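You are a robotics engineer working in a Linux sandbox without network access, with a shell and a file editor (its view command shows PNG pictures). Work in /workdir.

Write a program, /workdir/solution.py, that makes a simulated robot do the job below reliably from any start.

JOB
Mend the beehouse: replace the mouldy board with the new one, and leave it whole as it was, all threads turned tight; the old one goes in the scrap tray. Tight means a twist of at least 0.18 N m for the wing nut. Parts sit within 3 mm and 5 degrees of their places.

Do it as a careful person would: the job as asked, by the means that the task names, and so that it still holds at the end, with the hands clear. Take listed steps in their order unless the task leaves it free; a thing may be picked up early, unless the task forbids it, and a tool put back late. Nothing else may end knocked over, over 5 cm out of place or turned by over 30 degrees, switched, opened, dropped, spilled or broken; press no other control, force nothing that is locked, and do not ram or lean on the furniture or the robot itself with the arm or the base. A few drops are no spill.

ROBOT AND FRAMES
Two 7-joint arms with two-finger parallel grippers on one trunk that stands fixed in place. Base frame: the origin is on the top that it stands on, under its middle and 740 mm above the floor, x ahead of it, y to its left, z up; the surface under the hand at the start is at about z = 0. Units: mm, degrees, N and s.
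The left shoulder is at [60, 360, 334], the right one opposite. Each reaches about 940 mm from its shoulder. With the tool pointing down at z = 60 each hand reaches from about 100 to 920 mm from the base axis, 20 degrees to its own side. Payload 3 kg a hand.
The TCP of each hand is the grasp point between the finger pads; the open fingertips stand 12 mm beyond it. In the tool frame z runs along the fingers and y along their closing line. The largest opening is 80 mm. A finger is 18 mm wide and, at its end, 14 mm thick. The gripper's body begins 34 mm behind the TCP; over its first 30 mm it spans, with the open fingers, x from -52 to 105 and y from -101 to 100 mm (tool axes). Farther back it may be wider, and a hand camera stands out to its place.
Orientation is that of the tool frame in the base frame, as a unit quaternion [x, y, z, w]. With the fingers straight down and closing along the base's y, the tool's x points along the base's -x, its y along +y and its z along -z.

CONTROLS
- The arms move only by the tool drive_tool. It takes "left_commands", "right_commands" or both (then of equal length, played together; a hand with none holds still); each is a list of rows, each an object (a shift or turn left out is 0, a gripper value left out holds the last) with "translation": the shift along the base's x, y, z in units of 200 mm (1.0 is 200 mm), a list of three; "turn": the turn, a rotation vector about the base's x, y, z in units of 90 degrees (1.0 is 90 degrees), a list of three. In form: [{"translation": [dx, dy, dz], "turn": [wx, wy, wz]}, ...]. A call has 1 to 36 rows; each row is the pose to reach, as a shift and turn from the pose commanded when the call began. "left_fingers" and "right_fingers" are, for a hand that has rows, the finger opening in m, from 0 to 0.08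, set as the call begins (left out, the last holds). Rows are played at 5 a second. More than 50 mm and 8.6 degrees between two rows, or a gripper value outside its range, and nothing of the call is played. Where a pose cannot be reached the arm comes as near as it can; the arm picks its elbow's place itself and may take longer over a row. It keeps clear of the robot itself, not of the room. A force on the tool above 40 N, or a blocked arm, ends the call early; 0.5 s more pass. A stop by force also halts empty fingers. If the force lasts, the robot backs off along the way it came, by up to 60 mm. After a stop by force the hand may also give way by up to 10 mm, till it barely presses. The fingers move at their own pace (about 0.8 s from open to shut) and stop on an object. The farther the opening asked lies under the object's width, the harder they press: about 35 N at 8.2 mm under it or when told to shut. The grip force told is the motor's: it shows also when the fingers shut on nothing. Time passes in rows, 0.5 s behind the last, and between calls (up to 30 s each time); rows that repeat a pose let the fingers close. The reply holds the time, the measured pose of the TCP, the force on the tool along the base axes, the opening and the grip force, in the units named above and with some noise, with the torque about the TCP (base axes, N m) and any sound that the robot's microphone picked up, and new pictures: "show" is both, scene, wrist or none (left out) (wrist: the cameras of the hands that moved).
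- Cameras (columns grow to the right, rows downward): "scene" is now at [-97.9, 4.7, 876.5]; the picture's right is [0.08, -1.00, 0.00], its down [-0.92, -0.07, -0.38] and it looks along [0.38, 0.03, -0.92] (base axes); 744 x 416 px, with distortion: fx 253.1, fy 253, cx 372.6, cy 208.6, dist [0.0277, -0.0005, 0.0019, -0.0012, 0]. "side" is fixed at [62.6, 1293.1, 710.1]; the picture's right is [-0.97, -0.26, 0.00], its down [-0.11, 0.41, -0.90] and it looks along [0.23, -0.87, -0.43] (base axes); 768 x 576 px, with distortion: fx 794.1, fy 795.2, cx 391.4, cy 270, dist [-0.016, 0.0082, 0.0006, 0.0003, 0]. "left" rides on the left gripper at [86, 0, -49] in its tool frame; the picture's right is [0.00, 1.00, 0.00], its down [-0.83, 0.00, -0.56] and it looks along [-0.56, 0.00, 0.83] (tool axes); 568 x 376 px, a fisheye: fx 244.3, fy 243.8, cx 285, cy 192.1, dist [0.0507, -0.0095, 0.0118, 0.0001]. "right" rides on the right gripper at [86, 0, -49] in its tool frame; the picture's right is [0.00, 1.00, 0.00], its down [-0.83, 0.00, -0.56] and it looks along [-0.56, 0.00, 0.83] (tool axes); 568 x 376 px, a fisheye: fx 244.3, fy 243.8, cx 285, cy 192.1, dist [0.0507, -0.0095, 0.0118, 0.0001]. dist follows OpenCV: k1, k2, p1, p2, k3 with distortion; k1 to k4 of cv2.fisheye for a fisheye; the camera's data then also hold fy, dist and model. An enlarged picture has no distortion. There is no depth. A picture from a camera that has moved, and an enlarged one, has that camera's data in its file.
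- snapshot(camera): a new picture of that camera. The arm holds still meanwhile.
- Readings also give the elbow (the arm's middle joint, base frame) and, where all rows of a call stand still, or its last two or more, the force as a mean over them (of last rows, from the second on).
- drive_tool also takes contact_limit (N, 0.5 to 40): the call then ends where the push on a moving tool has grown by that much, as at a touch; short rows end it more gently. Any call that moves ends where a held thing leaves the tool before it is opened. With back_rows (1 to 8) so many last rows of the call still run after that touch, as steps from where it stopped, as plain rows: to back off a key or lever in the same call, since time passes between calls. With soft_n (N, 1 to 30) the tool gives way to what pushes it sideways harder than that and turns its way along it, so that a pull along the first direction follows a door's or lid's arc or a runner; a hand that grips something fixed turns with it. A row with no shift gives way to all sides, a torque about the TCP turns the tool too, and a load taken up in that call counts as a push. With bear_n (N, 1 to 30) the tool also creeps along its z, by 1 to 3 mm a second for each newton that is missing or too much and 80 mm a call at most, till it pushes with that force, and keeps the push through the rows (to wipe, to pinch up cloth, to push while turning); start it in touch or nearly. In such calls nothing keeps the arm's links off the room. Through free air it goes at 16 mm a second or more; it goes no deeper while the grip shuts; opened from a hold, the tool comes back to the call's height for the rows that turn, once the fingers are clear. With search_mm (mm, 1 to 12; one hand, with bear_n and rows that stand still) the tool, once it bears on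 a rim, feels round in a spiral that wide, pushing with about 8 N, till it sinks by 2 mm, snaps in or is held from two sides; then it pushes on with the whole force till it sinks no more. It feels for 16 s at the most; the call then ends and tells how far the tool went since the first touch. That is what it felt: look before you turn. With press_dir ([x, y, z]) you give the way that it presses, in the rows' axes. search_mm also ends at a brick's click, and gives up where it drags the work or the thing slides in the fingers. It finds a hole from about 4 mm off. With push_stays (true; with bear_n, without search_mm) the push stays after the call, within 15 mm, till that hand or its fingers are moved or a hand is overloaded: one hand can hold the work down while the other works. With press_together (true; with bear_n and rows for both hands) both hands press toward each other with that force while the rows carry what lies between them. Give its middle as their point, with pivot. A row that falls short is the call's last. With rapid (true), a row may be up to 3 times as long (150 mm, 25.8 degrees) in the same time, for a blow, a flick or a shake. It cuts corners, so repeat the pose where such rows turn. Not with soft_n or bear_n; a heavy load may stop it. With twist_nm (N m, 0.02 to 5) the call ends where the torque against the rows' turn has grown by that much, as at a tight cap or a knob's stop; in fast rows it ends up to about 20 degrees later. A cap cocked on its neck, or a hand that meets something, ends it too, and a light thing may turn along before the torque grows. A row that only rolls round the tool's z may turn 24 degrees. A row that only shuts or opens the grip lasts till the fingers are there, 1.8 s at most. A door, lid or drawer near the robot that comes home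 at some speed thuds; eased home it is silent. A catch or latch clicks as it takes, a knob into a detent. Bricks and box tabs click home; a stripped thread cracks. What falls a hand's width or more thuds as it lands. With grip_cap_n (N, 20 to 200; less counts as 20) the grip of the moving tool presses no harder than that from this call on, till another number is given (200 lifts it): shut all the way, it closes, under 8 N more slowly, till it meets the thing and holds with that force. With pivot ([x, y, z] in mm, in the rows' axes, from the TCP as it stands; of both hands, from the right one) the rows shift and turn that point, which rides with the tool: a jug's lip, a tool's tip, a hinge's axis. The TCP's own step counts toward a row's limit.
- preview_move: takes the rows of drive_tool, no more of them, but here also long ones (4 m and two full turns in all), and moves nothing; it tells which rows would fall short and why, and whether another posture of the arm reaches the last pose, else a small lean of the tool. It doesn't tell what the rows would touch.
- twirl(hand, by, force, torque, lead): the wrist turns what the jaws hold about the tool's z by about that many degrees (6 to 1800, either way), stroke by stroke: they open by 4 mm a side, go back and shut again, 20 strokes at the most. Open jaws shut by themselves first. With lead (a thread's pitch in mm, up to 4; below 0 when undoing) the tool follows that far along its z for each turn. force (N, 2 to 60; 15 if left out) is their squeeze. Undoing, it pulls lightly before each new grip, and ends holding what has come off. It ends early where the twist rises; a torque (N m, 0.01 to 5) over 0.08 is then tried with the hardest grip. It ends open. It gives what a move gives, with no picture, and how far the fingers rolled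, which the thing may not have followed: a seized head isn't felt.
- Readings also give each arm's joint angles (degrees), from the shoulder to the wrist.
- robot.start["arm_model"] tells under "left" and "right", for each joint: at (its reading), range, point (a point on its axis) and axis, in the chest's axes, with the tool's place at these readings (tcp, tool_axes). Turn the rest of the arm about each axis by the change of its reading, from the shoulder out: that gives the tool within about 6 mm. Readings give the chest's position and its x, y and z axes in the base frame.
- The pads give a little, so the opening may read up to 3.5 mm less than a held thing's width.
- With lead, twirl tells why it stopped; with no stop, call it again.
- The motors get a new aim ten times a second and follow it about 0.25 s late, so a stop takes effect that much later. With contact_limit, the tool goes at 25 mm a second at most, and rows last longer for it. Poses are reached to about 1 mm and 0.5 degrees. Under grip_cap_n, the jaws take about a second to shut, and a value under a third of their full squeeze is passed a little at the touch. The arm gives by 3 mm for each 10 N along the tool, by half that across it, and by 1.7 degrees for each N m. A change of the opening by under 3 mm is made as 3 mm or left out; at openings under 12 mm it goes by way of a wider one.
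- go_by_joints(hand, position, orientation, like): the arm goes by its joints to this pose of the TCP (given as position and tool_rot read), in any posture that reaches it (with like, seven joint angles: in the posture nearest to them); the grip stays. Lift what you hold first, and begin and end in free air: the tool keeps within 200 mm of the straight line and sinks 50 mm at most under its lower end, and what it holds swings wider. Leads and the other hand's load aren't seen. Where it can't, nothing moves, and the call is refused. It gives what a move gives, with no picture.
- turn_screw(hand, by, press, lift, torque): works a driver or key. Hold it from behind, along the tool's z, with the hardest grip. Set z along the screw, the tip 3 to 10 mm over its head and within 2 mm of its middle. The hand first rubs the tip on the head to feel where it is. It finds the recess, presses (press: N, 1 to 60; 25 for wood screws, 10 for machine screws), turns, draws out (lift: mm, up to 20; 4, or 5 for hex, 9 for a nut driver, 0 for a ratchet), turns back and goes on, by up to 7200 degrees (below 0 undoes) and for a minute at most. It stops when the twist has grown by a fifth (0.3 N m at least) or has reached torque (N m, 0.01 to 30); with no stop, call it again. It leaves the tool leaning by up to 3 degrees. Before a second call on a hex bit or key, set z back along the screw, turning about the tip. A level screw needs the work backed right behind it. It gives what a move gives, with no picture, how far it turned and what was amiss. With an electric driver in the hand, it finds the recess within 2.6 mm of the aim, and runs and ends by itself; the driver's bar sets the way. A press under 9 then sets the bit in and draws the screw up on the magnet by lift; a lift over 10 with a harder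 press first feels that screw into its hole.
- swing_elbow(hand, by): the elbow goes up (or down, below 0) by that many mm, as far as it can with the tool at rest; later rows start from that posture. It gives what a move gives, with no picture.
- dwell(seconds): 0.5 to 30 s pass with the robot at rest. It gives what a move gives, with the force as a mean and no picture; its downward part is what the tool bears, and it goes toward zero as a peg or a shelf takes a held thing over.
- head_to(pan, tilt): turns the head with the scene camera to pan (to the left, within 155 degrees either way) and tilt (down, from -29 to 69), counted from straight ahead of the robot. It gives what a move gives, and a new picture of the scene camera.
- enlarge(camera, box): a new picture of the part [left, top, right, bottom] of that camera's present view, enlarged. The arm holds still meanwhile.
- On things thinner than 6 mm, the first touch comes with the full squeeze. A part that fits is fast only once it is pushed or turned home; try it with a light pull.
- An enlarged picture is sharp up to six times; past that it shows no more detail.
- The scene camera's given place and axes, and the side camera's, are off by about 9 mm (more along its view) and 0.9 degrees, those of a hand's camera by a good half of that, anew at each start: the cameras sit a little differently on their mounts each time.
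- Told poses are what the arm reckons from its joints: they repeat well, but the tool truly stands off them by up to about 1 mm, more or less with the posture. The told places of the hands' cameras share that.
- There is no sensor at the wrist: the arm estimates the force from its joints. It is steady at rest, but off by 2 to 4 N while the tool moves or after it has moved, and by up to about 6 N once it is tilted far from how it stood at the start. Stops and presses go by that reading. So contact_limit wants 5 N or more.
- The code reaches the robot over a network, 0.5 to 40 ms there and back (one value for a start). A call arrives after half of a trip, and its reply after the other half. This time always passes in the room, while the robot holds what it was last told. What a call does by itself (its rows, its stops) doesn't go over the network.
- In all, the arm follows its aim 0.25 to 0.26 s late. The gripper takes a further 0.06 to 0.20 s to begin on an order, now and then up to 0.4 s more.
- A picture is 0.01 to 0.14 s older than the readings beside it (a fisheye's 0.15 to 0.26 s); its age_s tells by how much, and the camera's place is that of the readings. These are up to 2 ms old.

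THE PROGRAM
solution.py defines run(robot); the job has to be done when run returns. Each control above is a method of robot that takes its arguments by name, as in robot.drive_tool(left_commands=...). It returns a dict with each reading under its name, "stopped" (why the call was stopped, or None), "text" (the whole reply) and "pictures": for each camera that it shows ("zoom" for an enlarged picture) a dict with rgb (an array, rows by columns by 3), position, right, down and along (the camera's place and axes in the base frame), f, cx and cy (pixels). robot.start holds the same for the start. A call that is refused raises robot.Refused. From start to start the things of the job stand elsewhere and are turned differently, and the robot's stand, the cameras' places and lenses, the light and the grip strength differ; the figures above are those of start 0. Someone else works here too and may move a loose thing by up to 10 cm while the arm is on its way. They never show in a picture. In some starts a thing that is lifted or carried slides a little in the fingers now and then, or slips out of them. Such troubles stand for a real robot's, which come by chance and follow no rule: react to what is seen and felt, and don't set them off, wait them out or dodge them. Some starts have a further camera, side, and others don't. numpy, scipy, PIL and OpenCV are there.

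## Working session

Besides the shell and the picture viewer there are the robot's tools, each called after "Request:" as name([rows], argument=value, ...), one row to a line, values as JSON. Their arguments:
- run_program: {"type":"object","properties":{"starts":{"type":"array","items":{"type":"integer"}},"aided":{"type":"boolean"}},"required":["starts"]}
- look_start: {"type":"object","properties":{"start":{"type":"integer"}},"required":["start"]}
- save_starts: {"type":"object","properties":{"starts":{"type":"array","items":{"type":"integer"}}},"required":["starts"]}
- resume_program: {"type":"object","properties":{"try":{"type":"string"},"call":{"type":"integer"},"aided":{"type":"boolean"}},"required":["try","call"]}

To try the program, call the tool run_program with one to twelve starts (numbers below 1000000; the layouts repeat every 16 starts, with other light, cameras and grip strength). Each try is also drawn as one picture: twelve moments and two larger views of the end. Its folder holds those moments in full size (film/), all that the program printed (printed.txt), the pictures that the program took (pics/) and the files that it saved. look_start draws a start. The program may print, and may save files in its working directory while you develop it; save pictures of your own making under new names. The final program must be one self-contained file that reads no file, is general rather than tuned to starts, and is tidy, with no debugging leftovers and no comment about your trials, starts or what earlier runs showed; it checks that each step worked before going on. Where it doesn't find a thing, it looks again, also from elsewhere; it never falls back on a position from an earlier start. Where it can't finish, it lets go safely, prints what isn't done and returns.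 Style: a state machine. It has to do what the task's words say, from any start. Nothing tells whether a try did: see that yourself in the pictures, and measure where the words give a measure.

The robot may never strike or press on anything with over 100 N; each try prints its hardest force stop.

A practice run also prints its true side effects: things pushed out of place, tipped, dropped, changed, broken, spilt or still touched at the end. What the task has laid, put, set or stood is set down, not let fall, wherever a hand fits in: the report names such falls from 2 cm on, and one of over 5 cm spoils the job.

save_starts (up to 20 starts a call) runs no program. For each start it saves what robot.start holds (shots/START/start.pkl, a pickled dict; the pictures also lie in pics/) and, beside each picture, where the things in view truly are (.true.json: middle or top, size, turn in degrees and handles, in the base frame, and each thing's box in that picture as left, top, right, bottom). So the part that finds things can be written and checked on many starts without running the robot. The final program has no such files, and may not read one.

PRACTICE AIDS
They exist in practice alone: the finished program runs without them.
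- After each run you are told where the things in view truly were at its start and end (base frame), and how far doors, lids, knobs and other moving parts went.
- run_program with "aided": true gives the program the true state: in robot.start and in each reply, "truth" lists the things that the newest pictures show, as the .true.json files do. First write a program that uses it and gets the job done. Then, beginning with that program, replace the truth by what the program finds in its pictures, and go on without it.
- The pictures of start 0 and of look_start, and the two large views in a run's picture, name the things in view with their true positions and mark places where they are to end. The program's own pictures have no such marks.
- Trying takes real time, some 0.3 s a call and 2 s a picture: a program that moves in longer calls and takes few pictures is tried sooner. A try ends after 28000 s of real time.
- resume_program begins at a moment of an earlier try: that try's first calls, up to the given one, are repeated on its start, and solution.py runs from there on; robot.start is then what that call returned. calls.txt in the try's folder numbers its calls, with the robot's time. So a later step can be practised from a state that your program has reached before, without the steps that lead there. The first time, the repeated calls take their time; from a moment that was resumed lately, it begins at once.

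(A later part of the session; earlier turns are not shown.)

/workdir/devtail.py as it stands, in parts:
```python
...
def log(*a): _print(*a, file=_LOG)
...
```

Request:
run_program(starts=[44,45,46,47,48,49,50,51,52,53,54,55], aided=true)

```text
start 44: the program ran to its end; ended at 954 s after 628 calls; force stops 0; side effects: none; picture: runs/029_start44/film.png
truly, at the start (base frame, mm): blue nest board middle [285.0, 220.0, 30.0], turned -90.0 degrees; white nest board middle [285.0, 220.0, 46.0], turned -90.0 degrees; red nest board middle [285.0, 220.0, 62.0], turned -90.0 degrees; new board middle [267.0, 589.0, 8.0], turned -16.0 degrees; green nest board middle [285.0, 220.0, 94.0], turned -90.0 degrees; orange nest board middle [285.0, 220.0, 110.0], turned -90.0 degrees; nest roof middle [285.0, 220.0, 133.0], turned -90.0 degrees; wing nut middle [240.0, 220.0, 158.0], turned -90.0 degrees; wing nut middle [330.0, 220.0, 158.0], turned -90.0 degrees; mouldy board middle [285.0, 220.0, 78.0], turned -90.0 degrees; scrap tray top [198.0, -141.0, 4.0], turned -80.0 degrees; leaflet middle [585.0, 155.0, 133.0], turned -74.0 degrees
truly, at the end (base frame, mm): blue nest board middle [285.0, 220.0, 30.0], turned -90.0 degrees; white nest board middle [285.0, 220.0, 45.0], turned -90.0 degrees; red nest board middle [285.0, 220.0, 61.0], turned -90.0 degrees; new board middle [286.0, 220.0, 77.0], turned -90.0 degrees; green nest board middle [286.0, 221.0, 93.0], turned -90.0 degrees; orange nest board middle [286.0, 220.0, 109.0], turned -91.0 degrees; nest roof middle [285.0, 220.0, 132.0], turned -90.0 degrees; wing nut middle [240.0, 220.0, 157.0], turned 24.0 degrees; wing nut middle [330.0, 221.0, 157.0], turned -75.0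 degrees; mouldy board middle [196.0, -142.0, 12.0], turned 101.0 degrees; scrap tray top [198.0, -141.0, 4.0], turned -80.0 degrees
DROP board 6 [390.2 -155.4 173.0 119.9]
Mishap: dropped on purpose
The near wing nut bears 0.58 N m.
The far wing nut bears 0.51 N m.
Done.

start 45: the program ran to its end; ended at 962 s after 663 calls; force stops 0; side effects: none; picture: runs/029_start45/film.png
truly, at the start (base frame, mm): blue nest board middle [235.0, 120.0, 30.0], turned -90.0 degrees; white nest board middle [235.0, 120.0, 46.0], turned -90.0 degrees; red nest board middle [235.0, 120.0, 62.0], turned -90.0 degrees; new board middle [331.0, 385.0, 8.0], turned -166.0 degrees; green nest board middle [235.0, 120.0, 94.0], turned -90.0 degrees; orange nest board middle [235.0, 120.0, 110.0], turned -90.0 degrees; nest roof middle [235.0, 120.0, 133.0], turned -90.0 degrees; wing nut middle [190.0, 120.0, 158.0], turned -90.0 degrees; wing nut middle [280.0, 120.0, 158.0], turned -90.0 degrees; mouldy board middle [235.0, 120.0, 78.0], turned -90.0 degrees; scrap tray top [339.0, -151.0, 4.0], turned -99.0 degrees; leaflet middle [589.0, 198.0, 133.0], turned -92.0 degrees; scrap tray middle [339.0, -151.0, 14.0], turned -99.0 degrees; slate foot middle [235.0, 120.0, 81.0], turned -90.0 degrees
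truly, at the end (base frame, mm): blue nest board middle [236.0, 120.0, 30.0], turned -90.0 degrees; white nest board middle [235.0, 120.0, 45.0], turned -90.0 degrees; red nest board middle [236.0, 120.0, 61.0], turned -90.0 degrees; new board middle [235.0, 121.0, 77.0], turned -90.0 degrees; green nest board middle [237.0, 120.0, 93.0], turned -90.0 degrees; orange nest board middle [237.0, 119.0, 109.0], turned -90.0 degrees; nest roof middle [236.0, 119.0, 132.0], turned -90.0 degrees; wing nut middle [191.0, 120.0, 157.0], turned 23.0 degrees; wing nut middle [281.0, 119.0, 157.0], turned -73.0 degrees; mouldy board middle [337.0, -150.0, 12.0], turned -99.0 degrees; scrap tray top [339.0, -151.0, 4.0], turned -99.0 degrees
DROP board 4 [245.4 108.8 216.1 7.6]
Mishap: dropped on purpose
Mishap: the board 4 has slipped
The near wing nut bears 0.62 N m.
The far wing nut bears 0.59 N m.
Done.

start 46: the program ran to its end; ended at 818 s after 482 calls; force stops 0; side effects: none; picture: runs/029_start46/film.png
truly, at the start (base frame, mm): blue nest board middle [285.0, 220.0, 30.0], turned -90.0 degrees; white nest board middle [285.0, 220.0, 46.0], turned -90.0 degrees; red nest board middle [285.0, 220.0, 62.0], turned -90.0 degrees; new board middle [289.0, 402.0, 8.0], turned -61.0 degrees; green nest board middle [285.0, 220.0, 94.0], turned -90.0 degrees; orange nest board middle [285.0, 220.0, 110.0], turned -90.0 degrees; nest roof middle [285.0, 220.0, 133.0], turned -90.0 degrees; wing nut middle [240.0, 220.0, 158.0], turned -90.0 degrees; wing nut middle [330.0, 220.0, 158.0], turned -90.0 degrees; mouldy board middle [285.0, 220.0, 78.0], turned -90.0 degrees; scrap tray top [230.0, -160.0, 4.0], turned -105.0 degrees; leaflet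 middle [549.0, 165.0, 133.0], turned -85.0 degrees; slate foot middle [285.0, 220.0, 81.0], turned -90.0 degrees
truly, at the end (base frame, mm): blue nest board middle [285.0, 219.0, 30.0], turned -90.0 degrees; white nest board middle [285.0, 219.0, 46.0], turned -90.0 degrees; red nest board middle [285.0, 219.0, 62.0], turned -90.0 degrees; new board middle [285.0, 40.0, 8.0], turned 165.0 degrees; green nest board middle [570.0, -154.0, 8.0], turned -45.0 degrees; orange nest board middle [375.0, -334.0, 8.0], turned -120.0 degrees; nest roof middle [420.0, -170.0, 15.0], turned -15.0 degrees; wing nut middle [524.0, -365.0, 10.0], turned 76.0 degrees; wing nut middle [525.0, -275.0, 10.0], turned -87.0 degrees; mouldy board middle [229.0, -161.0, 12.0], turned 76.0 degrees; scrap tray top [229.0, -162.0, 4.0], turned -104.0 degrees
DROP new board [335.4 178.7 213.1 -65.3]
Mishap: dropped on purpose
DROP near wing nut [191.9 161.8 303.7 -164.9]
Mishap: dropped on purpose
Mishap: the new board has slipped
Mishap: the new board has slipped
Mishap: the new board is not where it was
Mishap: the new board has slipped
Mishap: the new board has slipped
Mishap: the new board has slipped
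Mishap: the new board has slipped
Mishap: the new board has slipped
Not done: the roof is not in its place; the board 6 is not in its place; the board 5 is not in its place; the new board is not in its place; the near wing nut is not known to be tight; the far wing nut is not known to be tight

start 47: the program ran to its end; ended at 1052 s after 722 calls; force stops 0; side effects: none; picture: runs/029_start47/film.png
truly, at the start (base frame, mm): blue nest board middle [285.0, 120.0, 30.0], turned -90.0 degrees; white nest board middle [285.0, 120.0, 46.0], turned -90.0 degrees; red nest board middle [285.0, 120.0, 62.0], turned -90.0 degrees; new board middle [299.0, 446.0, 8.0], turned 1.0 degrees; green nest board middle [285.0, 120.0, 94.0], turned -90.0 degrees; orange nest board middle [285.0, 120.0, 110.0], turned -90.0 degrees; nest roof middle [285.0, 120.0, 133.0], turned -90.0 degrees; wing nut middle [240.0, 120.0, 158.0], turned -90.0 degrees; wing nut middle [330.0, 120.0, 158.0], turned -90.0 degrees; mouldy board middle [285.0, 120.0, 78.0], turned -90.0 degrees; scrap tray top [437.0, -149.0, 4.0], turned -104.0 degrees; leaflet middle [571.0, 181.0, 133.0], turned -101.0 degrees; slate foot middle [285.0, 120.0, 81.0], turned -90.0 degrees; scrap tray middle [437.0, -149.0, 14.0], turned -104.0 degrees
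truly, at the end (base frame, mm): blue nest board middle [285.0, 119.0, 30.0], turned -90.0 degrees; white nest board middle [285.0, 119.0, 45.0], turned -90.0 degrees; red nest board middle [285.0, 119.0, 61.0], turned -90.0 degrees; new board middle [285.0, 120.0, 77.0], turned -89.0 degrees; green nest board middle [285.0, 119.0, 93.0], turned -89.0 degrees; orange nest board middle [286.0, 119.0, 109.0], turned -89.0 degrees; nest roof middle [285.0, 120.0, 132.0], turned -90.0 degrees; wing nut middle [240.0, 119.0, 157.0], turned 14.0 degrees; wing nut middle [330.0, 119.0, 157.0], turned -66.0 degrees; mouldy board middle [438.0, -149.0, 12.0], turned -104.0 degrees; scrap tray top [437.0, -149.0, 4.0], turned -104.0 degrees
Mishap: the right hand was stopped in row 8 (right hand): the held thing left the tool; the commanded pose is now the measured one
Mishap: the new board does not go on the rods as it is held
Mishap: the right hand was stopped in row 2 (right hand): the held thing left the tool; the commanded pose is now the measured one
The near wing nut bears 0.61 N m.
The far wing nut bears 0.57 N m.
Done.

start 48: the program ran to its end; ended at 1274 s after 837 calls; force stops 0; side effects: none; picture: runs/029_start48/film.png
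truly, at the start (base frame, mm): blue nest board middle [285.0, 170.0, 30.0], turned -90.0 degrees; white nest board middle [285.0, 170.0, 46.0], turned -90.0 degrees; red nest board middle [285.0, 170.0, 62.0], turned -90.0 degrees; new board middle [267.0, 373.0, 8.0], turned -178.0 degrees; green nest board middle [285.0, 170.0, 94.0], turned -90.0 degrees; orange nest board middle [285.0, 170.0, 110.0], turned -90.0 degrees; nest roof middle [285.0, 170.0, 133.0], turned -90.0 degrees; wing nut middle [240.0, 170.0, 158.0], turned -90.0 degrees; wing nut middle [330.0, 170.0, 158.0], turned -90.0 degrees; mouldy board middle [285.0, 170.0, 78.0], turned -90.0 degrees; scrap tray top [208.0, -84.0, 4.0], turned -75.0 degrees; leaflet middle [600.0, 98.0, 133.0], turned -88.0 degrees
truly, at the end (base frame, mm): blue nest board middle [286.0, 170.0, 30.0], turned -89.0 degrees; white nest board middle [286.0, 170.0, 45.0], turned -89.0 degrees; red nest board middle [286.0, 171.0, 61.0], turned -89.0 degrees; new board middle [287.0, 170.0, 77.0], turned -90.0 degrees; green nest board middle [286.0, 170.0, 93.0], turned -90.0 degrees; orange nest board middle [287.0, 170.0, 109.0], turned -90.0 degrees; nest roof middle [286.0, 170.0, 132.0], turned -90.0 degrees; wing nut middle [241.0, 170.0, 157.0], turned 17.0 degrees; wing nut middle [331.0, 171.0, 157.0], turned -65.0 degrees; mouldy board middle [206.0, -85.0, 12.0], turned 106.0 degrees; scrap tray top [208.0, -84.0, 4.0], turned -75.0 degrees
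DROP new board [333.2 300.7 213.2 -134.0]
Mishap: dropped on purpose
DROP new board [361.4 55.1 215.9 118.2]
Mishap: dropped on purpose
Mishap: the new board is not where it was
Mishap: the new board does not go on the rods as it is held
Mishap: the right hand was stopped in row 4 (right hand): the held thing left the tool; the commanded pose is now the measured one
Mishap: the right hand was stopped in row 6 (right hand): the held thing left the tool; the commanded pose is now the measured one
The near wing nut bears 0.55 N m.
The far wing nut bears 0.68 N m.
Done.

start 49: the program ran to its end; ended at 1464 s after 812 calls; force stops 0; side effects: none; picture: runs/029_start49/film.png
truly, at the start (base frame, mm): blue nest board middle [235.0, 170.0, 30.0], turned -90.0 degrees; white nest board middle [235.0, 170.0, 46.0], turned -90.0 degrees; red nest board middle [235.0, 170.0, 62.0], turned -90.0 degrees; new board middle [359.0, 345.0, 8.0], turned 76.0 degrees; green nest board middle [235.0, 170.0, 94.0], turned -90.0 degrees; orange nest board middle [235.0, 170.0, 110.0], turned -90.0 degrees; nest roof middle [235.0, 170.0, 133.0], turned -90.0 degrees; wing nut middle [190.0, 170.0, 158.0], turned -90.0 degrees; wing nut middle [280.0, 170.0, 158.0], turned -90.0 degrees; mouldy board middle [235.0, 170.0, 78.0], turned -90.0 degrees; scrap tray top [295.0, -125.0, 4.0], turned -122.0 degrees; leaflet middle [583.0, 154.0, 133.0], turned -90.0 degrees; slate foot middle [235.0, 170.0, 81.0], turned -90.0 degrees
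truly, at the end (base frame, mm): blue nest board middle [235.0, 169.0, 30.0], turned -89.0 degrees; white nest board middle [235.0, 169.0, 46.0], turned -89.0 degrees; red nest board middle [235.0, 169.0, 62.0], turned -89.0 degrees; new board middle [359.0, 345.0, 8.0], turned 76.0 degrees; green nest board middle [235.0, 169.0, 94.0], turned -89.0 degrees; orange nest board middle [235.0, 169.0, 110.0], turned -89.0 degrees; nest roof middle [235.0, 169.0, 133.0], turned -89.0 degrees; wing nut middle [229.0, 166.0, 158.0], turned 3.0 degrees; wing nut middle [280.0, 169.0, 158.0], turned -89.0 degrees; mouldy board middle [235.0, 169.0, 78.0], turned -89.0 degrees; scrap tray top [295.0, -125.0, 4.0], turned -122.0 degrees
DROP near wing nut [227.5 165.5 213.9 -178.2]
Mishap: dropped on purpose
Mishap: the near wing nut is not to be found
Mishap: the near wing nut is not to be found
Mishap: the near wing nut is not to be found
Mishap: the near wing nut is not to be found
Mishap: the near wing nut is not to be found
Mishap: the near wing nut is not to be found
Mishap: the near wing nut is not to be found
Mishap: the near wing nut is not to be found
Not done: the near wing nut is not known to be tight; the far wing nut is not known to be tight; the mouldy board is not replaced

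start 50: the program ran to its end; ended at 890 s after 609 calls; force stops 0; side effects: none; picture: runs/029_start50/film.png
truly, at the start (base frame, mm): blue nest board middle [285.0, 120.0, 30.0], turned -90.0 degrees; white nest board middle [285.0, 120.0, 46.0], turned -90.0 degrees; red nest board middle [285.0, 120.0, 62.0], turned -90.0 degrees; new board middle [319.0, 343.0, 8.0], turned -78.0 degrees; green nest board middle [285.0, 120.0, 94.0], turned -90.0 degrees; orange nest board middle [285.0, 120.0, 110.0], turned -90.0 degrees; nest roof middle [285.0, 120.0, 133.0], turned -90.0 degrees; wing nut middle [240.0, 120.0, 158.0], turned -90.0 degrees; wing nut middle [330.0, 120.0, 158.0], turned -90.0 degrees; mouldy board middle [285.0, 120.0, 78.0], turned -90.0 degrees; scrap tray top [204.0, -145.0, 4.0], turned -94.0 degrees; leaflet middle [577.0, 0.0, 133.0], turned -88.0 degrees
truly, at the end (base frame, mm): blue nest board middle [285.0, 119.0, 30.0], turned -91.0 degrees; white nest board middle [285.0, 119.0, 45.0], turned -91.0 degrees; red nest board middle [285.0, 119.0, 61.0], turned -91.0 degrees; new board middle [285.0, 120.0, 77.0], turned -90.0 degrees; green nest board middle [286.0, 120.0, 93.0], turned -90.0 degrees; orange nest board middle [284.0, 120.0, 109.0], turned -90.0 degrees; nest roof middle [284.0, 119.0, 132.0], turned -90.0 degrees; wing nut middle [240.0, 120.0, 157.0], turned 25.0 degrees; wing nut middle [330.0, 119.0, 157.0], turned -74.0 degrees; mouldy board middle [209.0, -145.0, 12.0], turned 85.0 degrees; scrap tray top [204.0, -145.0, 4.0], turned -94.0 degrees
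DROP board 5 [284.4 117.1 168.0 -0.3]
Mishap: dropped on purpose
The near wing nut bears 0.54 N m.
The far wing nut bears 0.59 N m.
Done.

start 51: the program ran to its end; ended at 888 s after 458 calls; force stops 0; side effects: none; picture: runs/029_start51/film.png
truly, at the start (base frame, mm): blue nest board middle [285.0, 120.0, 30.0], turned -90.0 degrees; white nest board middle [285.0, 120.0, 46.0], turned -90.0 degrees; red nest board middle [285.0, 120.0, 62.0], turned -90.0 degrees; new board middle [279.0, 360.0, 8.0], turned 136.0 degrees; green nest board middle [285.0, 120.0, 94.0], turned -90.0 degrees; orange nest board middle [285.0, 120.0, 110.0], turned -90.0 degrees; nest roof middle [285.0, 120.0, 133.0], turned -90.0 degrees; wing nut middle [240.0, 120.0, 158.0], turned -90.0 degrees; wing nut middle [330.0, 120.0, 158.0], turned -90.0 degrees; mouldy board middle [285.0, 120.0, 78.0], turned -90.0 degrees; scrap tray top [278.0, -190.0, 4.0], turned -58.0 degrees; leaflet middle [604.0, 224.0, 133.0], turned -91.0 degrees
truly, at the end (base frame, mm): blue nest board middle [285.0, 119.0, 30.0], turned -90.0 degrees; white nest board middle [285.0, 120.0, 46.0], turned -90.0 degrees; red nest board middle [285.0, 120.0, 62.0], turned -90.0 degrees; new board middle [284.0, 41.0, 20.0], turned -90.0 degrees; green nest board middle [596.0, -99.0, 8.0], turned -19.0 degrees; orange nest board middle [390.0, 281.0, 8.0], turned -60.0 degrees; nest roof middle [482.0, -149.0, 15.0], turned 30.0 degrees; wing nut middle [152.0, -65.0, 10.0], turned 24.0 degrees; wing nut middle [269.0, -8.0, 10.0], turned -87.0 degrees; mouldy board middle [280.0, -190.0, 12.0], turned -58.0 degrees; scrap tray top [278.0, -190.0, 4.0], turned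 -58.0 degrees
Mishap: the new board does not go on the rods as it is held
DROP new board [283.1 39.5 179.9 0.6]
Mishap: dropped on purpose
Mishap: no hand can get at the new board
Mishap: something is in the way at the new board
Mishap: something is in the way at the new board
Mishap: the right hand cannot get at the new board
Mishap: something is in the way at the new board
Mishap: something is in the way at the new board
Mishap: something is in the way at the new board
Not done: the roof is not in its place; the board 6 is not in its place; the board 5 is not in its place; the new board is not in its place; the near wing nut is not known to be tight; the far wing nut is not known to be tight

start 52: the program ran to its end; ended at 1080 s after 740 calls; force stops 0; side effects: none; picture: runs/029_start52/film.png
truly, at the start (base frame, mm): blue nest board middle [285.0, 120.0, 30.0], turned -90.0 degrees; white nest board middle [285.0, 120.0, 46.0], turned -90.0 degrees; red nest board middle [285.0, 120.0, 62.0], turned -90.0 degrees; new board middle [218.0, 496.0, 8.0], turned -48.0 degrees; green nest board middle [285.0, 120.0, 94.0], turned -90.0 degrees; orange nest board middle [285.0, 120.0, 110.0], turned -90.0 degrees; nest roof middle [285.0, 120.0, 133.0], turned -90.0 degrees; wing nut middle [240.0, 120.0, 158.0], turned -90.0 degrees; wing nut middle [330.0, 120.0, 158.0], turned -90.0 degrees; mouldy board middle [285.0, 120.0, 78.0], turned -90.0 degrees; scrap tray top [211.0, -167.0, 4.0], turned -107.0 degrees; leaflet middle [572.0, 89.0, 133.0], turned -79.0 degrees
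truly, at the end (base frame, mm): blue nest board middle [285.0, 119.0, 30.0], turned -91.0 degrees; white nest board middle [285.0, 120.0, 45.0], turned -91.0 degrees; red nest board middle [285.0, 120.0, 61.0], turned -91.0 degrees; new board middle [285.0, 120.0, 77.0], turned -91.0 degrees; green nest board middle [286.0, 120.0, 93.0], turned -91.0 degrees; orange nest board middle [286.0, 120.0, 109.0], turned -91.0 degrees; nest roof middle [285.0, 120.0, 132.0], turned -90.0 degrees; wing nut middle [240.0, 120.0, 157.0], turned 27.0 degrees; wing nut middle [330.0, 119.0, 157.0], turned -66.0 degrees; mouldy board middle [211.0, -163.0, 12.0], turned 72.0 degrees; scrap tray top [213.0, -161.0, 4.0], turned -107.0 degrees
DROP far wing nut [419.7 -5.2 213.4 -179.8]
Mishap: dropped on purpose
Mishap: the right hand was stopped in row 16 (right hand): the held thing left the tool; the commanded pose is now the measured one
Mishap: the right hand was stopped in row 10 (right hand): the held thing left the tool; the commanded pose is now the measured one
DROP new board [299.5 -34.3 132.1 -60.7]
Mishap: dropped on purpose
Mishap: the right hand was stopped in row 6 (right hand): the held thing left the tool; the commanded pose is now the measured one
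The near wing nut bears 0.59 N m.
The far wing nut bears 0.70 N m.
Done.

start 53: the program ran to its end; ended at 875 s after 459 calls; force stops 0; side effects: none; picture: runs/029_start53/film.png
truly, at the start (base frame, mm): blue nest board middle [285.0, 170.0, 30.0], turned -90.0 degrees; white nest board middle [285.0, 170.0, 46.0], turned -90.0 degrees; red nest board middle [285.0, 170.0, 62.0], turned -90.0 degrees; new board middle [354.0, 325.0, 8.0], turned 56.0 degrees; green nest board middle [285.0, 170.0, 94.0], turned -90.0 degrees; orange nest board middle [285.0, 170.0, 110.0], turned -90.0 degrees; nest roof middle [285.0, 170.0, 133.0], turned -90.0 degrees; wing nut middle [240.0, 170.0, 158.0], turned -90.0 degrees; wing nut middle [330.0, 170.0, 158.0], turned -90.0 degrees; mouldy board middle [285.0, 170.0, 78.0], turned -90.0 degrees; scrap tray top [257.0, -72.0, 4.0], turned -75.0 degrees; leaflet middle [570.0, 48.0, 133.0], turned -84.0 degrees
truly, at the end (base frame, mm): blue nest board middle [286.0, 169.0, 30.0], turned -90.0 degrees; white nest board middle [286.0, 170.0, 46.0], turned -90.0 degrees; red nest board middle [286.0, 170.0, 62.0], turned -90.0 degrees; new board middle [286.0, 169.0, 78.0], turned -89.0 degrees; green nest board middle [402.0, 329.0, 8.0], turned -51.0 degrees; orange nest board middle [374.0, -334.0, 8.0], turned -120.0 degrees; nest roof middle [360.0, -187.0, 15.0], turned 105.0 degrees; wing nut middle [403.0, -20.0, 10.0], turned -160.0 degrees; wing nut middle [599.0, -333.0, 10.0], turned 167.0 degrees; mouldy board middle [259.0, -73.0, 12.0], turned -75.0 degrees; scrap tray top [257.0, -73.0, 4.0], turned -75.0 degrees
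DROP roof [332.5 65.2 210.3 3.3]
Mishap: dropped on purpose
DROP board 5 [314.7 139.8 221.5 5.4]
Mishap: dropped on purpose
Mishap: the board 5 has slipped
Mishap: the board 4 is not where it was
Mishap: the new board does not go on the rods as it is held
Mishap: the right hand was stopped in row 6 (right hand): the held thing left the tool; the commanded pose is now the measured one
Mishap: the board 5 has slipped
Mishap: the right hand was stopped in row 23 (right hand): the held thing left the tool; the commanded pose is now the measured one
Mishap: the board 5 has slipped
Mishap: the right hand was stopped in row 7 (right hand): the held thing left the tool; the commanded pose is now the measured one
Not done: the roof is not in its place; the board 6 is not in its place; the board 5 is not in its place; the near wing nut is not known to be tight; the far wing nut is not known to be tight

start 54: the program ran to its end; ended at 533 s after 301 calls; force stops 0; side effects: none; picture: runs/029_start54/film.png
truly, at the start (base frame, mm): blue nest board middle [285.0, 120.0, 30.0], turned -90.0 degrees; white nest board middle [285.0, 120.0, 46.0], turned -90.0 degrees; red nest board middle [285.0, 120.0, 62.0], turned -90.0 degrees; new board middle [298.0, 359.0, 8.0], turned 52.0 degrees; green nest board middle [285.0, 120.0, 94.0], turned -90.0 degrees; orange nest board middle [285.0, 120.0, 110.0], turned -90.0 degrees; nest roof middle [285.0, 120.0, 133.0], turned -90.0 degrees; wing nut middle [240.0, 120.0, 158.0], turned -90.0 degrees; wing nut middle [330.0, 120.0, 158.0], turned -90.0 degrees; mouldy board middle [285.0, 120.0, 78.0], turned -90.0 degrees; scrap tray top [329.0, -289.0, 4.0], turned -81.0 degrees; leaflet middle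 [504.0, 89.0, 133.0], turned -89.0 degrees
truly, at the end (base frame, mm): blue nest board middle [285.0, 120.0, 30.0], turned -90.0 degrees; white nest board middle [285.0, 120.0, 46.0], turned -90.0 degrees; red nest board middle [285.0, 120.0, 62.0], turned -90.0 degrees; new board middle [298.0, 359.0, 8.0], turned 52.0 degrees; green nest board middle [285.0, 120.0, 94.0], turned -90.0 degrees; orange nest board middle [282.0, 120.0, 169.0], turned -90.0 degrees; nest roof middle [270.0, -50.0, 15.0], turned 0.0 degrees; wing nut middle [359.0, -50.0, 10.0], turned -174.0 degrees; wing nut middle [315.0, -185.0, 10.0], turned -83.0 degrees; mouldy board middle [285.0, 120.0, 78.0], turned -90.0 degrees; scrap tray top [329.0, -289.0, 4.0], turned -81.0 degrees
DROP board 6 [283.2 119.7 306.0 -0.2]
Mishap: dropped on purpose
Mishap: the beehouse is not as it should be
Mishap: the beehouse is not as it should be
Mishap: the beehouse is not as it should be
Mishap: the beehouse is not as it should be
Mishap: the beehouse is not as it should be
Mishap: the beehouse is not as it should be
Mishap: the beehouse is not as it should be
Mishap: the beehouse is not as it should be
Not done: the roof is not in its place; the board 6 is not in its place; the near wing nut is not known to be tight; the far wing nut is not known to be tight; the mouldy board is not replaced

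start 55: the program ran to its end; ended at 1052 s after 746 calls; force stops 0; side effects: none; picture: runs/029_start55/film.png
truly, at the start (base frame, mm): blue nest board middle [285.0, 170.0, 30.0], turned -90.0 degrees; white nest board middle [285.0, 170.0, 46.0], turned -90.0 degrees; red nest board middle [285.0, 170.0, 62.0], turned -90.0 degrees; new board middle [271.0, 435.0, 8.0], turned 126.0 degrees; green nest board middle [285.0, 170.0, 94.0], turned -90.0 degrees; orange nest board middle [285.0, 170.0, 110.0], turned -90.0 degrees; nest roof middle [285.0, 170.0, 133.0], turned -90.0 degrees; wing nut middle [240.0, 170.0, 158.0], turned -90.0 degrees; wing nut middle [330.0, 170.0, 158.0], turned -90.0 degrees; mouldy board middle [285.0, 170.0, 78.0], turned -90.0 degrees; scrap tray top [318.0, -216.0, 4.0], turned -74.0 degrees; leaflet middle [577.0, 78.0, 133.0], turned -85.0 degrees
truly, at the end (base frame, mm): blue nest board middle [284.0, 169.0, 30.0], turned -91.0 degrees; white nest board middle [284.0, 169.0, 45.0], turned -91.0 degrees; red nest board middle [284.0, 169.0, 61.0], turned -91.0 degrees; new board middle [284.0, 169.0, 77.0], turned -90.0 degrees; green nest board middle [283.0, 169.0, 93.0], turned -90.0 degrees; orange nest board middle [284.0, 169.0, 109.0], turned -90.0 degrees; nest roof middle [285.0, 169.0, 132.0], turned -90.0 degrees; wing nut middle [239.0, 169.0, 157.0], turned 25.0 degrees; wing nut middle [329.0, 169.0, 157.0], turned 107.0 degrees; mouldy board middle [318.0, -216.0, 12.0], turned -73.0 degrees; scrap tray top [315.0, -217.0, 4.0], turned -73.0 degrees
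DROP new board [271.8 336.7 130.6 -142.0]
Mishap: dropped on purpose
DROP far wing nut [377.2 106.5 213.6 131.2]
Mishap: dropped on purpose
The near wing nut bears 0.63 N m.
The far wing nut bears 0.62 N m.
Done.
```

```bash
cd /workdir; for s in 47 48 52 53; do echo "--- $s"; grep -B3 "held thing left" runs/029_start$s/log.txt | grep -v "PRINT\|^--\|look" | grep "^#\|hold\|>" | sed -E 's/ j\[[^]]*\]//; s/\(right hand\): the held thing left the tool/LEFT/' | cut -c1-125; done
```

```text
--- 47
#185 359.5 r n2 [272.6 118.6 106.6] -0 F[1 -1 1] T-0.11 g69.0  
#186 361.8 r n9 [272.4 119.0 83.8] -0 F[0 -2 -0] T0.12 g69.0  
#187 363.5 r n2 [272.4 119.0 83.8] -0 F[0 -2 -0] T0.10 g57.6  
#188 365.4 r n17 [272.4 118.7 141.4] -0 F[-1 -2 -0] T-0.01 g16.1 row 8 LEFT;  
   hold board 5 [-12.2  -0.   14.1] err[0.1 -0.1 0.5 -0.3] tilt0
> thread
#266 479.7 r n2 [607.0 -207.8 144.3] 45 F[-1 -1 1] T0.03 g36.5 row 2 LEFT;  
--- 48
   hold new board [-13.1  -0.2  13.3] err[-0.0 -0.0 1.0 -0.0] tilt0
> thread
#356 658.9 r n15 [399.6 28.8 193.1] 60 F[0 -2 -2] T0.01 g0.0 row 4 LEFT;  
#437 778.6 r n2 [330.5 324.2 54.9] 165 F[-2 -0 -1] T-0.01 g60.2  
#438 781.0 r n9 [330.3 324.5 31.7] 165 F[-2 -1 2] T0.06 g60.2  
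#439 782.5 r n2 [330.1 324.5 31.8] 165 F[-0 -1 0] T0.04 g23.4  
#440 784.1 r n8 [330.6 324.9 76.2] 165 F[-3 1 -3] T0.11 g0.0 row 6 LEFT;  
--- 52
   hold roof [ 1.1  0.  31.6] err[0.5 0.4 0.5 -0.8] tilt0
> bring right 
#154 315.7 r n19 [284.6 311.3 138.1] 90 F[-1 -0 1] T0.22 g0.0 row 16 LEFT; heard: thud
#183 371.9 r n2 [271.6 119.4 137.2] -1 F[-0 0 0] T0.14 g69.4  
#184 374.2 r n9 [271.8 119.4 115.2] -1 F[0 0 1] T0.01 g69.4  
#185 375.8 r n2 [271.8 119.5 115.3] -1 F[-1 1 0] T-0.09 g57.3  
#186 378.3 r n13 [271.8 119.3 182.4] -1 F[-1 0 -1] T0.03 g0.4 row 10 LEFT; 
#319 579.0 r n2 [414.3 -166.3 36.6] 59 F[0 -1 1] T0.08 g69.4  
#320 581.4 r n9 [414.3 -166.5 14.0] 59 F[-1 0 0] T0.19 g69.4  
#321 582.5 r n2 [414.3 -166.5 13.9] 59 F[-1 1 1] T0.18 g57.3  
#322 584.2 r n8 [414.2 -166.8 52.1] 59 F[0 -1 1] T-0.24 g0.4 row 6 LEFT;  
--- 53
#329 605.8 r n2 [327.3 322.4 36.4] 165 F[-2 0 1] T-0.04 g69.3  
#330 608.1 r n9 [327.3 321.8 13.4] 165 F[-1 -0 -1] T-0.02 g69.3  
#331 609.7 r n2 [327.3 321.8 13.3] 165 F[-1 -1 -0] T0.02 g57.4  
#332 611.8 r n8 [326.8 322.0 56.2] 165 F[-2 0 -1] T-0.09 g0.0 row 6 LEFT;  
> bring right 
#387 721.2 r n23 [407.9 321.2 59.8] 15 F[-2 -1 1] T-0.09 g0.0 row 23 LEFT; heard: thud
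> clear right
#419 790.1 r n21 [408.6 320.3 146.7] 10 F[-2 -2 0] T-0.10 g24.8 row 11 LEFT; 
#453 857.5 r n2 [394.7 323.0 36.9] 39 F[-2 -1 0] T0.17 g69.3  
#454 859.8 r n9 [395.0 323.0 14.6] 39 F[-1 -1 0] T0.07 g69.3  
#455 860.9 r n2 [395.1 322.9 14.4] 39 F[-1 -0 -0] T0.09 g57.4  
#456 862.9 r n8 [395.6 322.7 59.3] 39 F[-1 -0 0] T0.08 g0.0 row 7 LEFT;  
```

```bash
cd /workdir && cat > ev.sh <<'EOF'
# ev.sh RUN FROMPATTERN NLINES [nth]: events only
n=$(grep -n "$2" runs/$1/log.txt | sed -n "${4:-1}p" | cut -d: -f1); tail -n +$n runs/$1/log.txt | grep -v "^   look\|preview\|outline\|^   end\|^#.*g79\.[0-9]\|^#.*g80\|fold" | sed -E 's/ j\[[^]]*\]//; s/ T-?[0-9.]+ / /; s/\(right hand\): the held thing left the tool/LEFT/; s/ +/ /g; s/changed by as much as was asked.*/touch/' | cut -c1-${W:-115} | head -$3
EOF
chmod +x ev.sh; ./ev.sh 029_start53 "DROP board 5" 42; echo ......; ./ev.sh 029_start53 "^#329" 80
```

```text
DROP board 5 [314.7 139.8 221.5 5.4]
#218 419.9 r n2 [300.6 138.1 244.7] 5 F[0 -2 -0] g0.0 
PRINT Mishap: dropped on purpose
== recover at call 218
> clear right
> trace board 5
> locate board 5
 patches [347.5 52.3]
 track board 5 True 0.72 [345.8 53.4 0.0 -1.3] err[0.8 -0.6 0.0 179.7] tilt180
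 PIN board 5 True [345.8 53.4 0.0 -1.3] tilt0 err[0.8 -0.6 0.0 179.7] tilt180
> relay board 5
> seize left board 5 
#239 457.0 l n28 [408.1 52.3 58.9] -2 F[0 -1 0] g69.6 
 track board 5 True 0.63 [344.4 54.2 0.0 -1.1] err[-0.6 0.2 0.0 179.9] tilt180
#241 458.5 l n2 [406.2 53.2 35.7] -1 F[0 -1 0] g69.6 
#242 460.8 l n9 [406.6 53.1 13.0] -1 F[1 -1 1] g69.6 
#243 462.4 l n2 [406.6 53.0 13.0] -1 F[0 -2 0] g57.4 
#244 464.5 l n8 [406.4 53.3 58.6] -1 F[0 0 -2] g57.4 
 fit [-0.2 -0.1 1.3] [0. 0.3 0. ] 0.46
 fit [-0.2 -0.1 1.3] [0. 0.3 0. ] 0.46
PRINT Mishap: the board 5 has slipped
== recover at call 245
> clear left
#246 471.6 l n21 [406.3 53.3 230.0] -1 F[1 -1 -2] g57.4 
 fit [-0.1 -0.1 1.3] [-0.1 0.4 0. ] 0.48
 fit [-0.1 -0.1 1.3] [-0.1 0.4 0. ] 0.48
> bring left 
#249 479.2 l n23 [465.8 -304.5 58.7] -135 F[-1 0 -1] g57.4 
> set_down left 
#250 483.1 l n16 [466.0 -305.1 13.2] -135 F[-0 -1 0] g57.4 row 16 (left touch
 lower -0.6
#251 485.0 l n6 [466.1 -304.4 58.6] -135 F[-1 -1 -3] g69.3 
 track board 5 True 0.64 [509.3 -260.0 0.0 -134.8] err[-0.7 0.0 0.0 -179.8] tilt180
> trace board 5
> locate board 5
#254 494.7 l n36 [451.4 721.3 481.0] 34 F[-0 -0 -1] g69.3 
#255 497.0 l n5 [381.7 819.0 519.8] 55 F[0 -2 -0] g69.3 
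 patches [ 511.2 -260.9]
 track board 5 True 0.72 [510.3 -260.9 0.0 45.1] err[0.3 -0.9 0.0 0.1] tilt180
 PIN board 5 True [510.3 -260.9 0.0 45.1] tilt0 err[0.3 -0.9 0.0 0.1] tilt180
== unstack at call 271
> view_house
......
#329 605.8 r n2 [327.3 322.4 36.4] 165 F[-2 0 1] g69.3 
#330 608.1 r n9 [327.3 321.8 13.4] 165 F[-1 -0 -1] g69.3 
#331 609.7 r n2 [327.3 321.8 13.3] 165 F[-1 -1 -0] g57.4 
#332 611.8 r n8 [326.8 322.0 56.2] 165 F[-2 0 -1] g0.0 row 6 LEFT; 
PRINT Mishap: the right hand was stopped in row 6 LEFT; the commanded pose is now the measured one
== recover at call 332
> clear right
#333 616.5 r n21 [327.0 322.0 230.2] 165 F[0 1 -1] g0.0 
> trace new board
> locate new board
#335 624.2 r n33 [299.3 -600.2 520.6] 0 F[-2 -0 2] g0.0 
 patches [313.7 323.6]
 track new board True 1.04,1.15 [315.1 323.6 0.0 163.6] err[-0.9 -0.4 0.0 -0.4] tilt0
 PIN new board True [315.1 323.6 0.0 163.6] tilt0 err[-0.9 -0.4 0.0 -0.4] tilt0
== restack at call 351
> seize right new board 
#357 664.0 r n36 [327.3 320.3 58.9] 164 F[-0 -1 1] g69.3 
#358 664.7 r n1 [327.4 320.3 59.2] 164 F[-0 -1 1] g69.3 
 track new board True 0.94 [317.2 324.0 0.0 163.6] err[1.2 0.0 0.0 -0.4] tilt0
#360 666.2 r n2 [329.1 319.8 36.5] 164 F[1 -1 1] g69.3 
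#361 668.5 r n9 [330.1 319.7 13.6] 164 F[-2 -1 0] g69.3 
#362 669.8 r n2 [330.2 319.7 13.6] 164 F[-2 -1 0] g57.4 
#363 671.9 r n8 [329.8 319.8 58.8] 164 F[-0 1 -1] g57.4 
 fit [ 1. -0.2 0.3] [ 0. 0.1 -0.2] 0.94
 hold new board [-13.7 -0.2 13.7] err[0.7 -0.2 0.1 -0.5] tilt0
> thread
#366 678.6 r n28 [272.4 90.0 194.6] 0 F[-0 0 2] g57.4 
 fit [-0.1 -0. 0. ] [0. 0.1 0. ] 0.92
 hold new board [-13.6 -0.2 13.7] err[0.1 -0.2 0.9 -0.0] tilt0
 track beehouse True 0.99 [285.9 169.2 0.0 0.4] err[-0.1 0.2 -70.0 0.4] tilt0
#369 681.2 r n6 [272.1 169.6 198.6] 0 F[-2 0 -1] g57.4 
 fit [-0.1 0. 0.1] [-0. 0. 0.] 0.94
 hold new board [-13.5 -0.2 13.7] err[0.6 -0.5 0.9 -0.6] tilt0
#371 683.2 r n5 [272.8 169.0 184.1] 0 F[-1 -0 -0] g57.4 
#372 689.2 r n28 [273.1 169.1 84.0] 1 F[-0 0 1] g57.4 row 27 (right touch
 lower 0.4
#373 691.1 r n6 [272.7 168.6 128.6] 1 F[1 0 1] g69.3 
 track beehouse True 0.69 [286.5 169.2 0.0 0.5] err[0.5 0.2 -70.0 0.5] tilt0
 fit [-0.2 0. 0.5] [-0.1 0.3 0. ] 0.85
== restack at call 374
> seize right board 5 
#377 698.9 r n25 [500.9 -269.6 59.7] 45 F[-1 0 0] g69.3 
 track board 5 True 0.69 [510.9 -261.5 0.0 45.0] err[0.9 -1.5 0.0 -0.0] tilt180
#379 700.3 r n2 [501.8 -270.4 36.1] 45 F[-0 -0 -1] g69.3 
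#380 702.6 r n9 [502.4 -270.5 14.3] 45 F[-0 -1 -0] g69.3 
#381 704.2 r n2 [502.5 -270.5 14.3] 45 F[-0 -1 -0] g57.4 
#382 706.3 r n8 [502.1 -270.6 58.9] 45 F[-3 -1 0] g57.4 
 fit [-0.2 -0.2 0.7] [-0.1 0.2 0.2] 0.53
 fit [-0.2 -0.2 0.7] [-0.1 0.2 0.2] 0.53
PRINT Mishap: the board 5 has slipped
== recover at call 383
> clear right
#384 713.0 r n21 [502.4 -270.3 229.6] 45 F[0 0 -1] g57.4 
 fit [-0.1 -0.3 0.6] [-0.1 0.2 0.1] 0.54
 fit [-0.1 -0.3 0.6] [-0.1 0.2 0.1] 0.54
> bring right 
#387 721.2 r n23 [407.9 321.2 59.8] 15 F[-2 -1 1] g0.0 row 23 LEFT; heard: thud
PRINT Mishap: the right hand was stopped in row 23 LEFT; the commanded pose is now the measured one
== recover at call 387
> clear right
#388 725.9 r n21 [407.8 321.2 230.3] 15 F[-0 -2 -1] g0.0 
> trace board 5
> locate board 5
#390 733.7 r n32 [299.4 -599.8 519.6] 0 F[-1 -1 2] g0.0 
 patches [419.2 321.4]
 track board 5 True 0.72 [419.3 322.8 0.0 10.8] err[-1.7 -0.2 0.0 -0.2] tilt180
 PIN board 5 True [419.3 322.8 0.0 10.8] tilt0 err[-1.7 -0.2 0.0 -0.2] tilt180
== restack at call 406
> seize right board 5 
#412 778.0 r n36 [406.4 320.2 58.4] 11 F[-1 -0 -0] g69.3 
 track board 5 True 0.71 [421.0 322.3 0.0 10.7] err[-0.0 -0.7 0.0 -0.3] tilt180
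#414 779.6 r n2 [409.0 320.3 37.7] 10 F[-1 -0 1] g69.3 
#415 781.9 r n9 [408.7 320.7 14.6] 10 F[0 -1 2] g69.3 
#416 783.5 r n2 [408.7 320.8 14.8] 10 F[0 -1 2] g57.4 
#417 785.6 r n8 [408.6 320.1 59.2] 10 F[0 -1 -1] g57.4 
 fit [-0.9 -0.2 0.2] [-0. -0.3 0.2] 0.53
 fit [-0.9 -0.2 0.2] [-0. -0.3 0.2] 0.53
PRINT Mishap: the board 5 has slipped
== recover at call 418
> clear right
```

```bash
cd /workdir && ./ev.sh 029_start49 "DROP" 22; grep -c . runs/029_start49/log.txt; grep "outline" runs/029_start49/log.txt | head -5; echo ......; ./ev.sh 029_start54 "DROP" 26;  echo ......; ./ev.sh 029_start46 "DROP new" 14;  echo ......; ./ev.sh 029_start51 "DROP" 50
```

```text
DROP near wing nut [227.5 165.5 213.9 -178.2]
#59 114.4 r n2 [227.5 165.7 241.9] -179 F[1 1 0] g0.0 
PRINT Mishap: dropped on purpose
== recover at call 59
> clear right
> trace near wing nut
> locate near wing nut
 patches
 patches
 mount [ 5.4 0.3 -4.1] 0.96
 patches [210.7 19.5]
 PIN near wing nut False [227.6 165.6 0.0 -178.7] tilt0 err[-1.4 -0.4 -148.0 -1.7] tilt0
 patches [201.1 386.5] [283. 428.8]
 PIN near wing nut False [227.6 165.6 0.0 -178.7] tilt0 err[-1.4 -0.4 -148.0 -1.7] tilt0
 PIN near wing nut False [227.6 165.6 0.0 -178.7] tilt0 err[-1.4 -0.4 -148.0 -1.7] tilt0
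 patches
 patches
 patches
 patches [202.5 388.7]
 patches [ 56.2 -121.7]
 PIN near wing nut False [227.6 165.6 0.0 -178.7] tilt0 err[-1.4 -0.4 -148.0 -1.7] tilt0
PRINT Mishap: the near wing nut is not to be found
796
   outline 3 [211.5 15.3 -6.0 -0.0] tilt0 0.00
   outline 3 [199.6 394.5 -6.0 -0.0] tilt0 0.00
   outline 3 [283.0 436.6 -6.0 -0.0] tilt0 0.00
   outline 3 [53.2 -128.9 -3.0 -0.0] tilt0 0.00
   outline 3 [213.2 14.9 -6.0 -0.0] tilt0 0.00
......
DROP board 6 [283.2 119.7 306.0 -0.2]
#134 267.6 r n2 [272.8 119.7 332.6] -0 F[-0 -2 0] g0.0 
PRINT Mishap: dropped on purpose
== recover at call 134
> clear right
> trace board 6
 track beehouse False 0.31 [285.6 119.6 0.0 -0.3] err[0.6 -0.4 -70.0 -0.3] tilt0
> locate board 6
 patches [250.4 169.3]
 PIN board 6 False [285.6 119.6 102.0 -0.3] tilt0 err[3.6 -0.4 -59.0 -0.3] tilt0
 patches [312.6 214. ]
 track board 6 False [289.6 132.1 41.2 175.8] err[7.0 15.4 -120.6 175.8] tilt0
 PIN board 6 True [289.6 132.1 41.2 175.8] tilt25 err[7.0 15.4 -120.6 175.8] tilt0
> relay board 6
== unstack at call 167
> view_house
 track beehouse False 0.42 [285.6 119.6 0.0 -0.3] err[0.6 -0.4 -70.0 -0.3] tilt0
 seek False 0.0
PRINT Mishap: the beehouse is not as it should be
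== recover at call 170
> clear right
> find beehouse
 track beehouse False 0.33 [285.6 119.6 0.0 -0.3] err[0.6 -0.4 -70.0 -0.3] tilt0
 seek False 0.0
 track beehouse False 0.53 [285.6 119.6 0.0 -0.3] err[0.6 -0.4 -70.0 -0.3] tilt0
 seek False 0.0
......
DROP new board [335.4 178.7 213.1 -65.3]
#47 79.2 l n2 [360.1 122.1 241.8] -65 F[1 -2 -1] g0.0 
PRINT Mishap: dropped on purpose
== recover at call 47
> clear left
> trace new board
> locate new board
#49 84.7 l n23 [381.7 818.4 519.8] 55 F[1 -1 0] g0.0 
 patches [346.3 45.8]
 track new board True 0.71 [344.8 32.8 0.0 99.9] err[-0.2 -0.2 0.0 179.9] tilt180
 PIN new board True [344.8 32.8 0.0 99.9] tilt0 err[-0.2 -0.2 0.0 179.9] tilt180
== fetch at call 65
 reserved roof[420.0 -170.0 0.0 75.0] board 6[375.0 -335.0 0.0 150.0] board 5[570.0 -155.0 0.0 45.0] near wing nut[
== unscrew at call 66
......
DROP new board [283.1 39.5 179.9 0.6]
#218 385.9 r n2 [272.6 39.6 206.4] 0 F[-1 -1 2] g0.0 
PRINT Mishap: dropped on purpose
== recover at call 218
> clear right
#219 387.6 r n6 [272.4 39.8 230.1] 0 F[0 0 1] g0.0 
> trace new board
> locate new board
 patches [285.5 44.3]
 track new board True [282.3 44.9 13.1 1.1] err[0.3 -1.3 -0.6 0.1] tilt27
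 PIN new board True [282.3 44.9 13.1 1.1] tilt24 err[0.3 -1.3 -0.6 0.1] tilt27
> relay new board
== restack at call 234
> relay new board
> drag new board
#237 434.4 r n16 [334.6 47.7 90.6] 100 F[1 -2 2] g0.0 
 track new board True [282.3 44.9 13.1 1.1] err[0.3 -1.3 -0.6 0.1] tilt27
#239 435.7 r n3 [333.8 47.2 59.3] 100 F[2 0 2] g0.0 
#240 437.3 r n9 [334.2 46.7 45.5] 100 F[1 -2 3] g0.0 row 5 (right touch
#241 445.1 r n36 [388.8 -18.5 44.2] 100 F[-1 1 6] g0.0 
#242 452.8 r n36 [429.7 -92.9 43.9] 100 F[3 0 5] g0.0 
#243 460.1 r n34 [453.9 -162.5 43.3] 100 F[-0 -1 2] g0.0 
#244 461.8 r n6 [453.8 -162.9 103.3] 100 F[1 -2 1] g0.0 
> find new board
 track new board False [384.3 -133.6 13.1 1.1] err[100.3 -177.8 0.4 1.1] tilt26
 seek [282.0 43.0 0.0 -0.0] 0.83
 track new board True 0.75 [284.5 44.4 0.0 0.3] err[0.5 3.4 -12.0 0.3] tilt26
> relay new board
> drag new board
#250 471.4 r n11 [232.5 29.6 72.5] 100 F[2 -2 2] g0.0 
 track new board False 0.46 [284.5 44.4 0.0 0.3] err[0.5 3.4 -12.0 0.3] tilt26
 seek [282.0 49.0 0.0 5.0] 0.62
 track new board True 0.59,0.58 [290.4 53.9 0.0 0.2] err[6.4 12.9 -12.0 0.2] tilt26
> relay new board
> drag new board
PRINT Mishap: no hand can get at the new board
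== recover at call 251
> clear right
#252 505.8 r n19 [232.5 30.0 230.3] 100 F[4 -2 1] g0.0 
> trace new board
> locate new board
 patches [286.9 43.1]
 track new board True [284.2 43.9 13.2 0.0] err[0.2 -0.5 0.4 0.0] tilt26
 PIN new board True [284.2 43.9 13.2 0.0] tilt26 err[0.2 -0.5 0.4 0.0] tilt26
> relay new board
 mount [-7.8 -1.1 1.4] 0.89
> seize left new board 
#277 543.9 l n31 [296.6 36.8 72.2] 180 F[-1 -0 1] g69.1 
 track new board True [284.2 43.9 13.2 0.0] err[0.2 -0.5 0.4 0.0] tilt26
#279 545.2 l n3 [292.7 27.6 46.2] 180 F[-0 0 1] g69.1 
```

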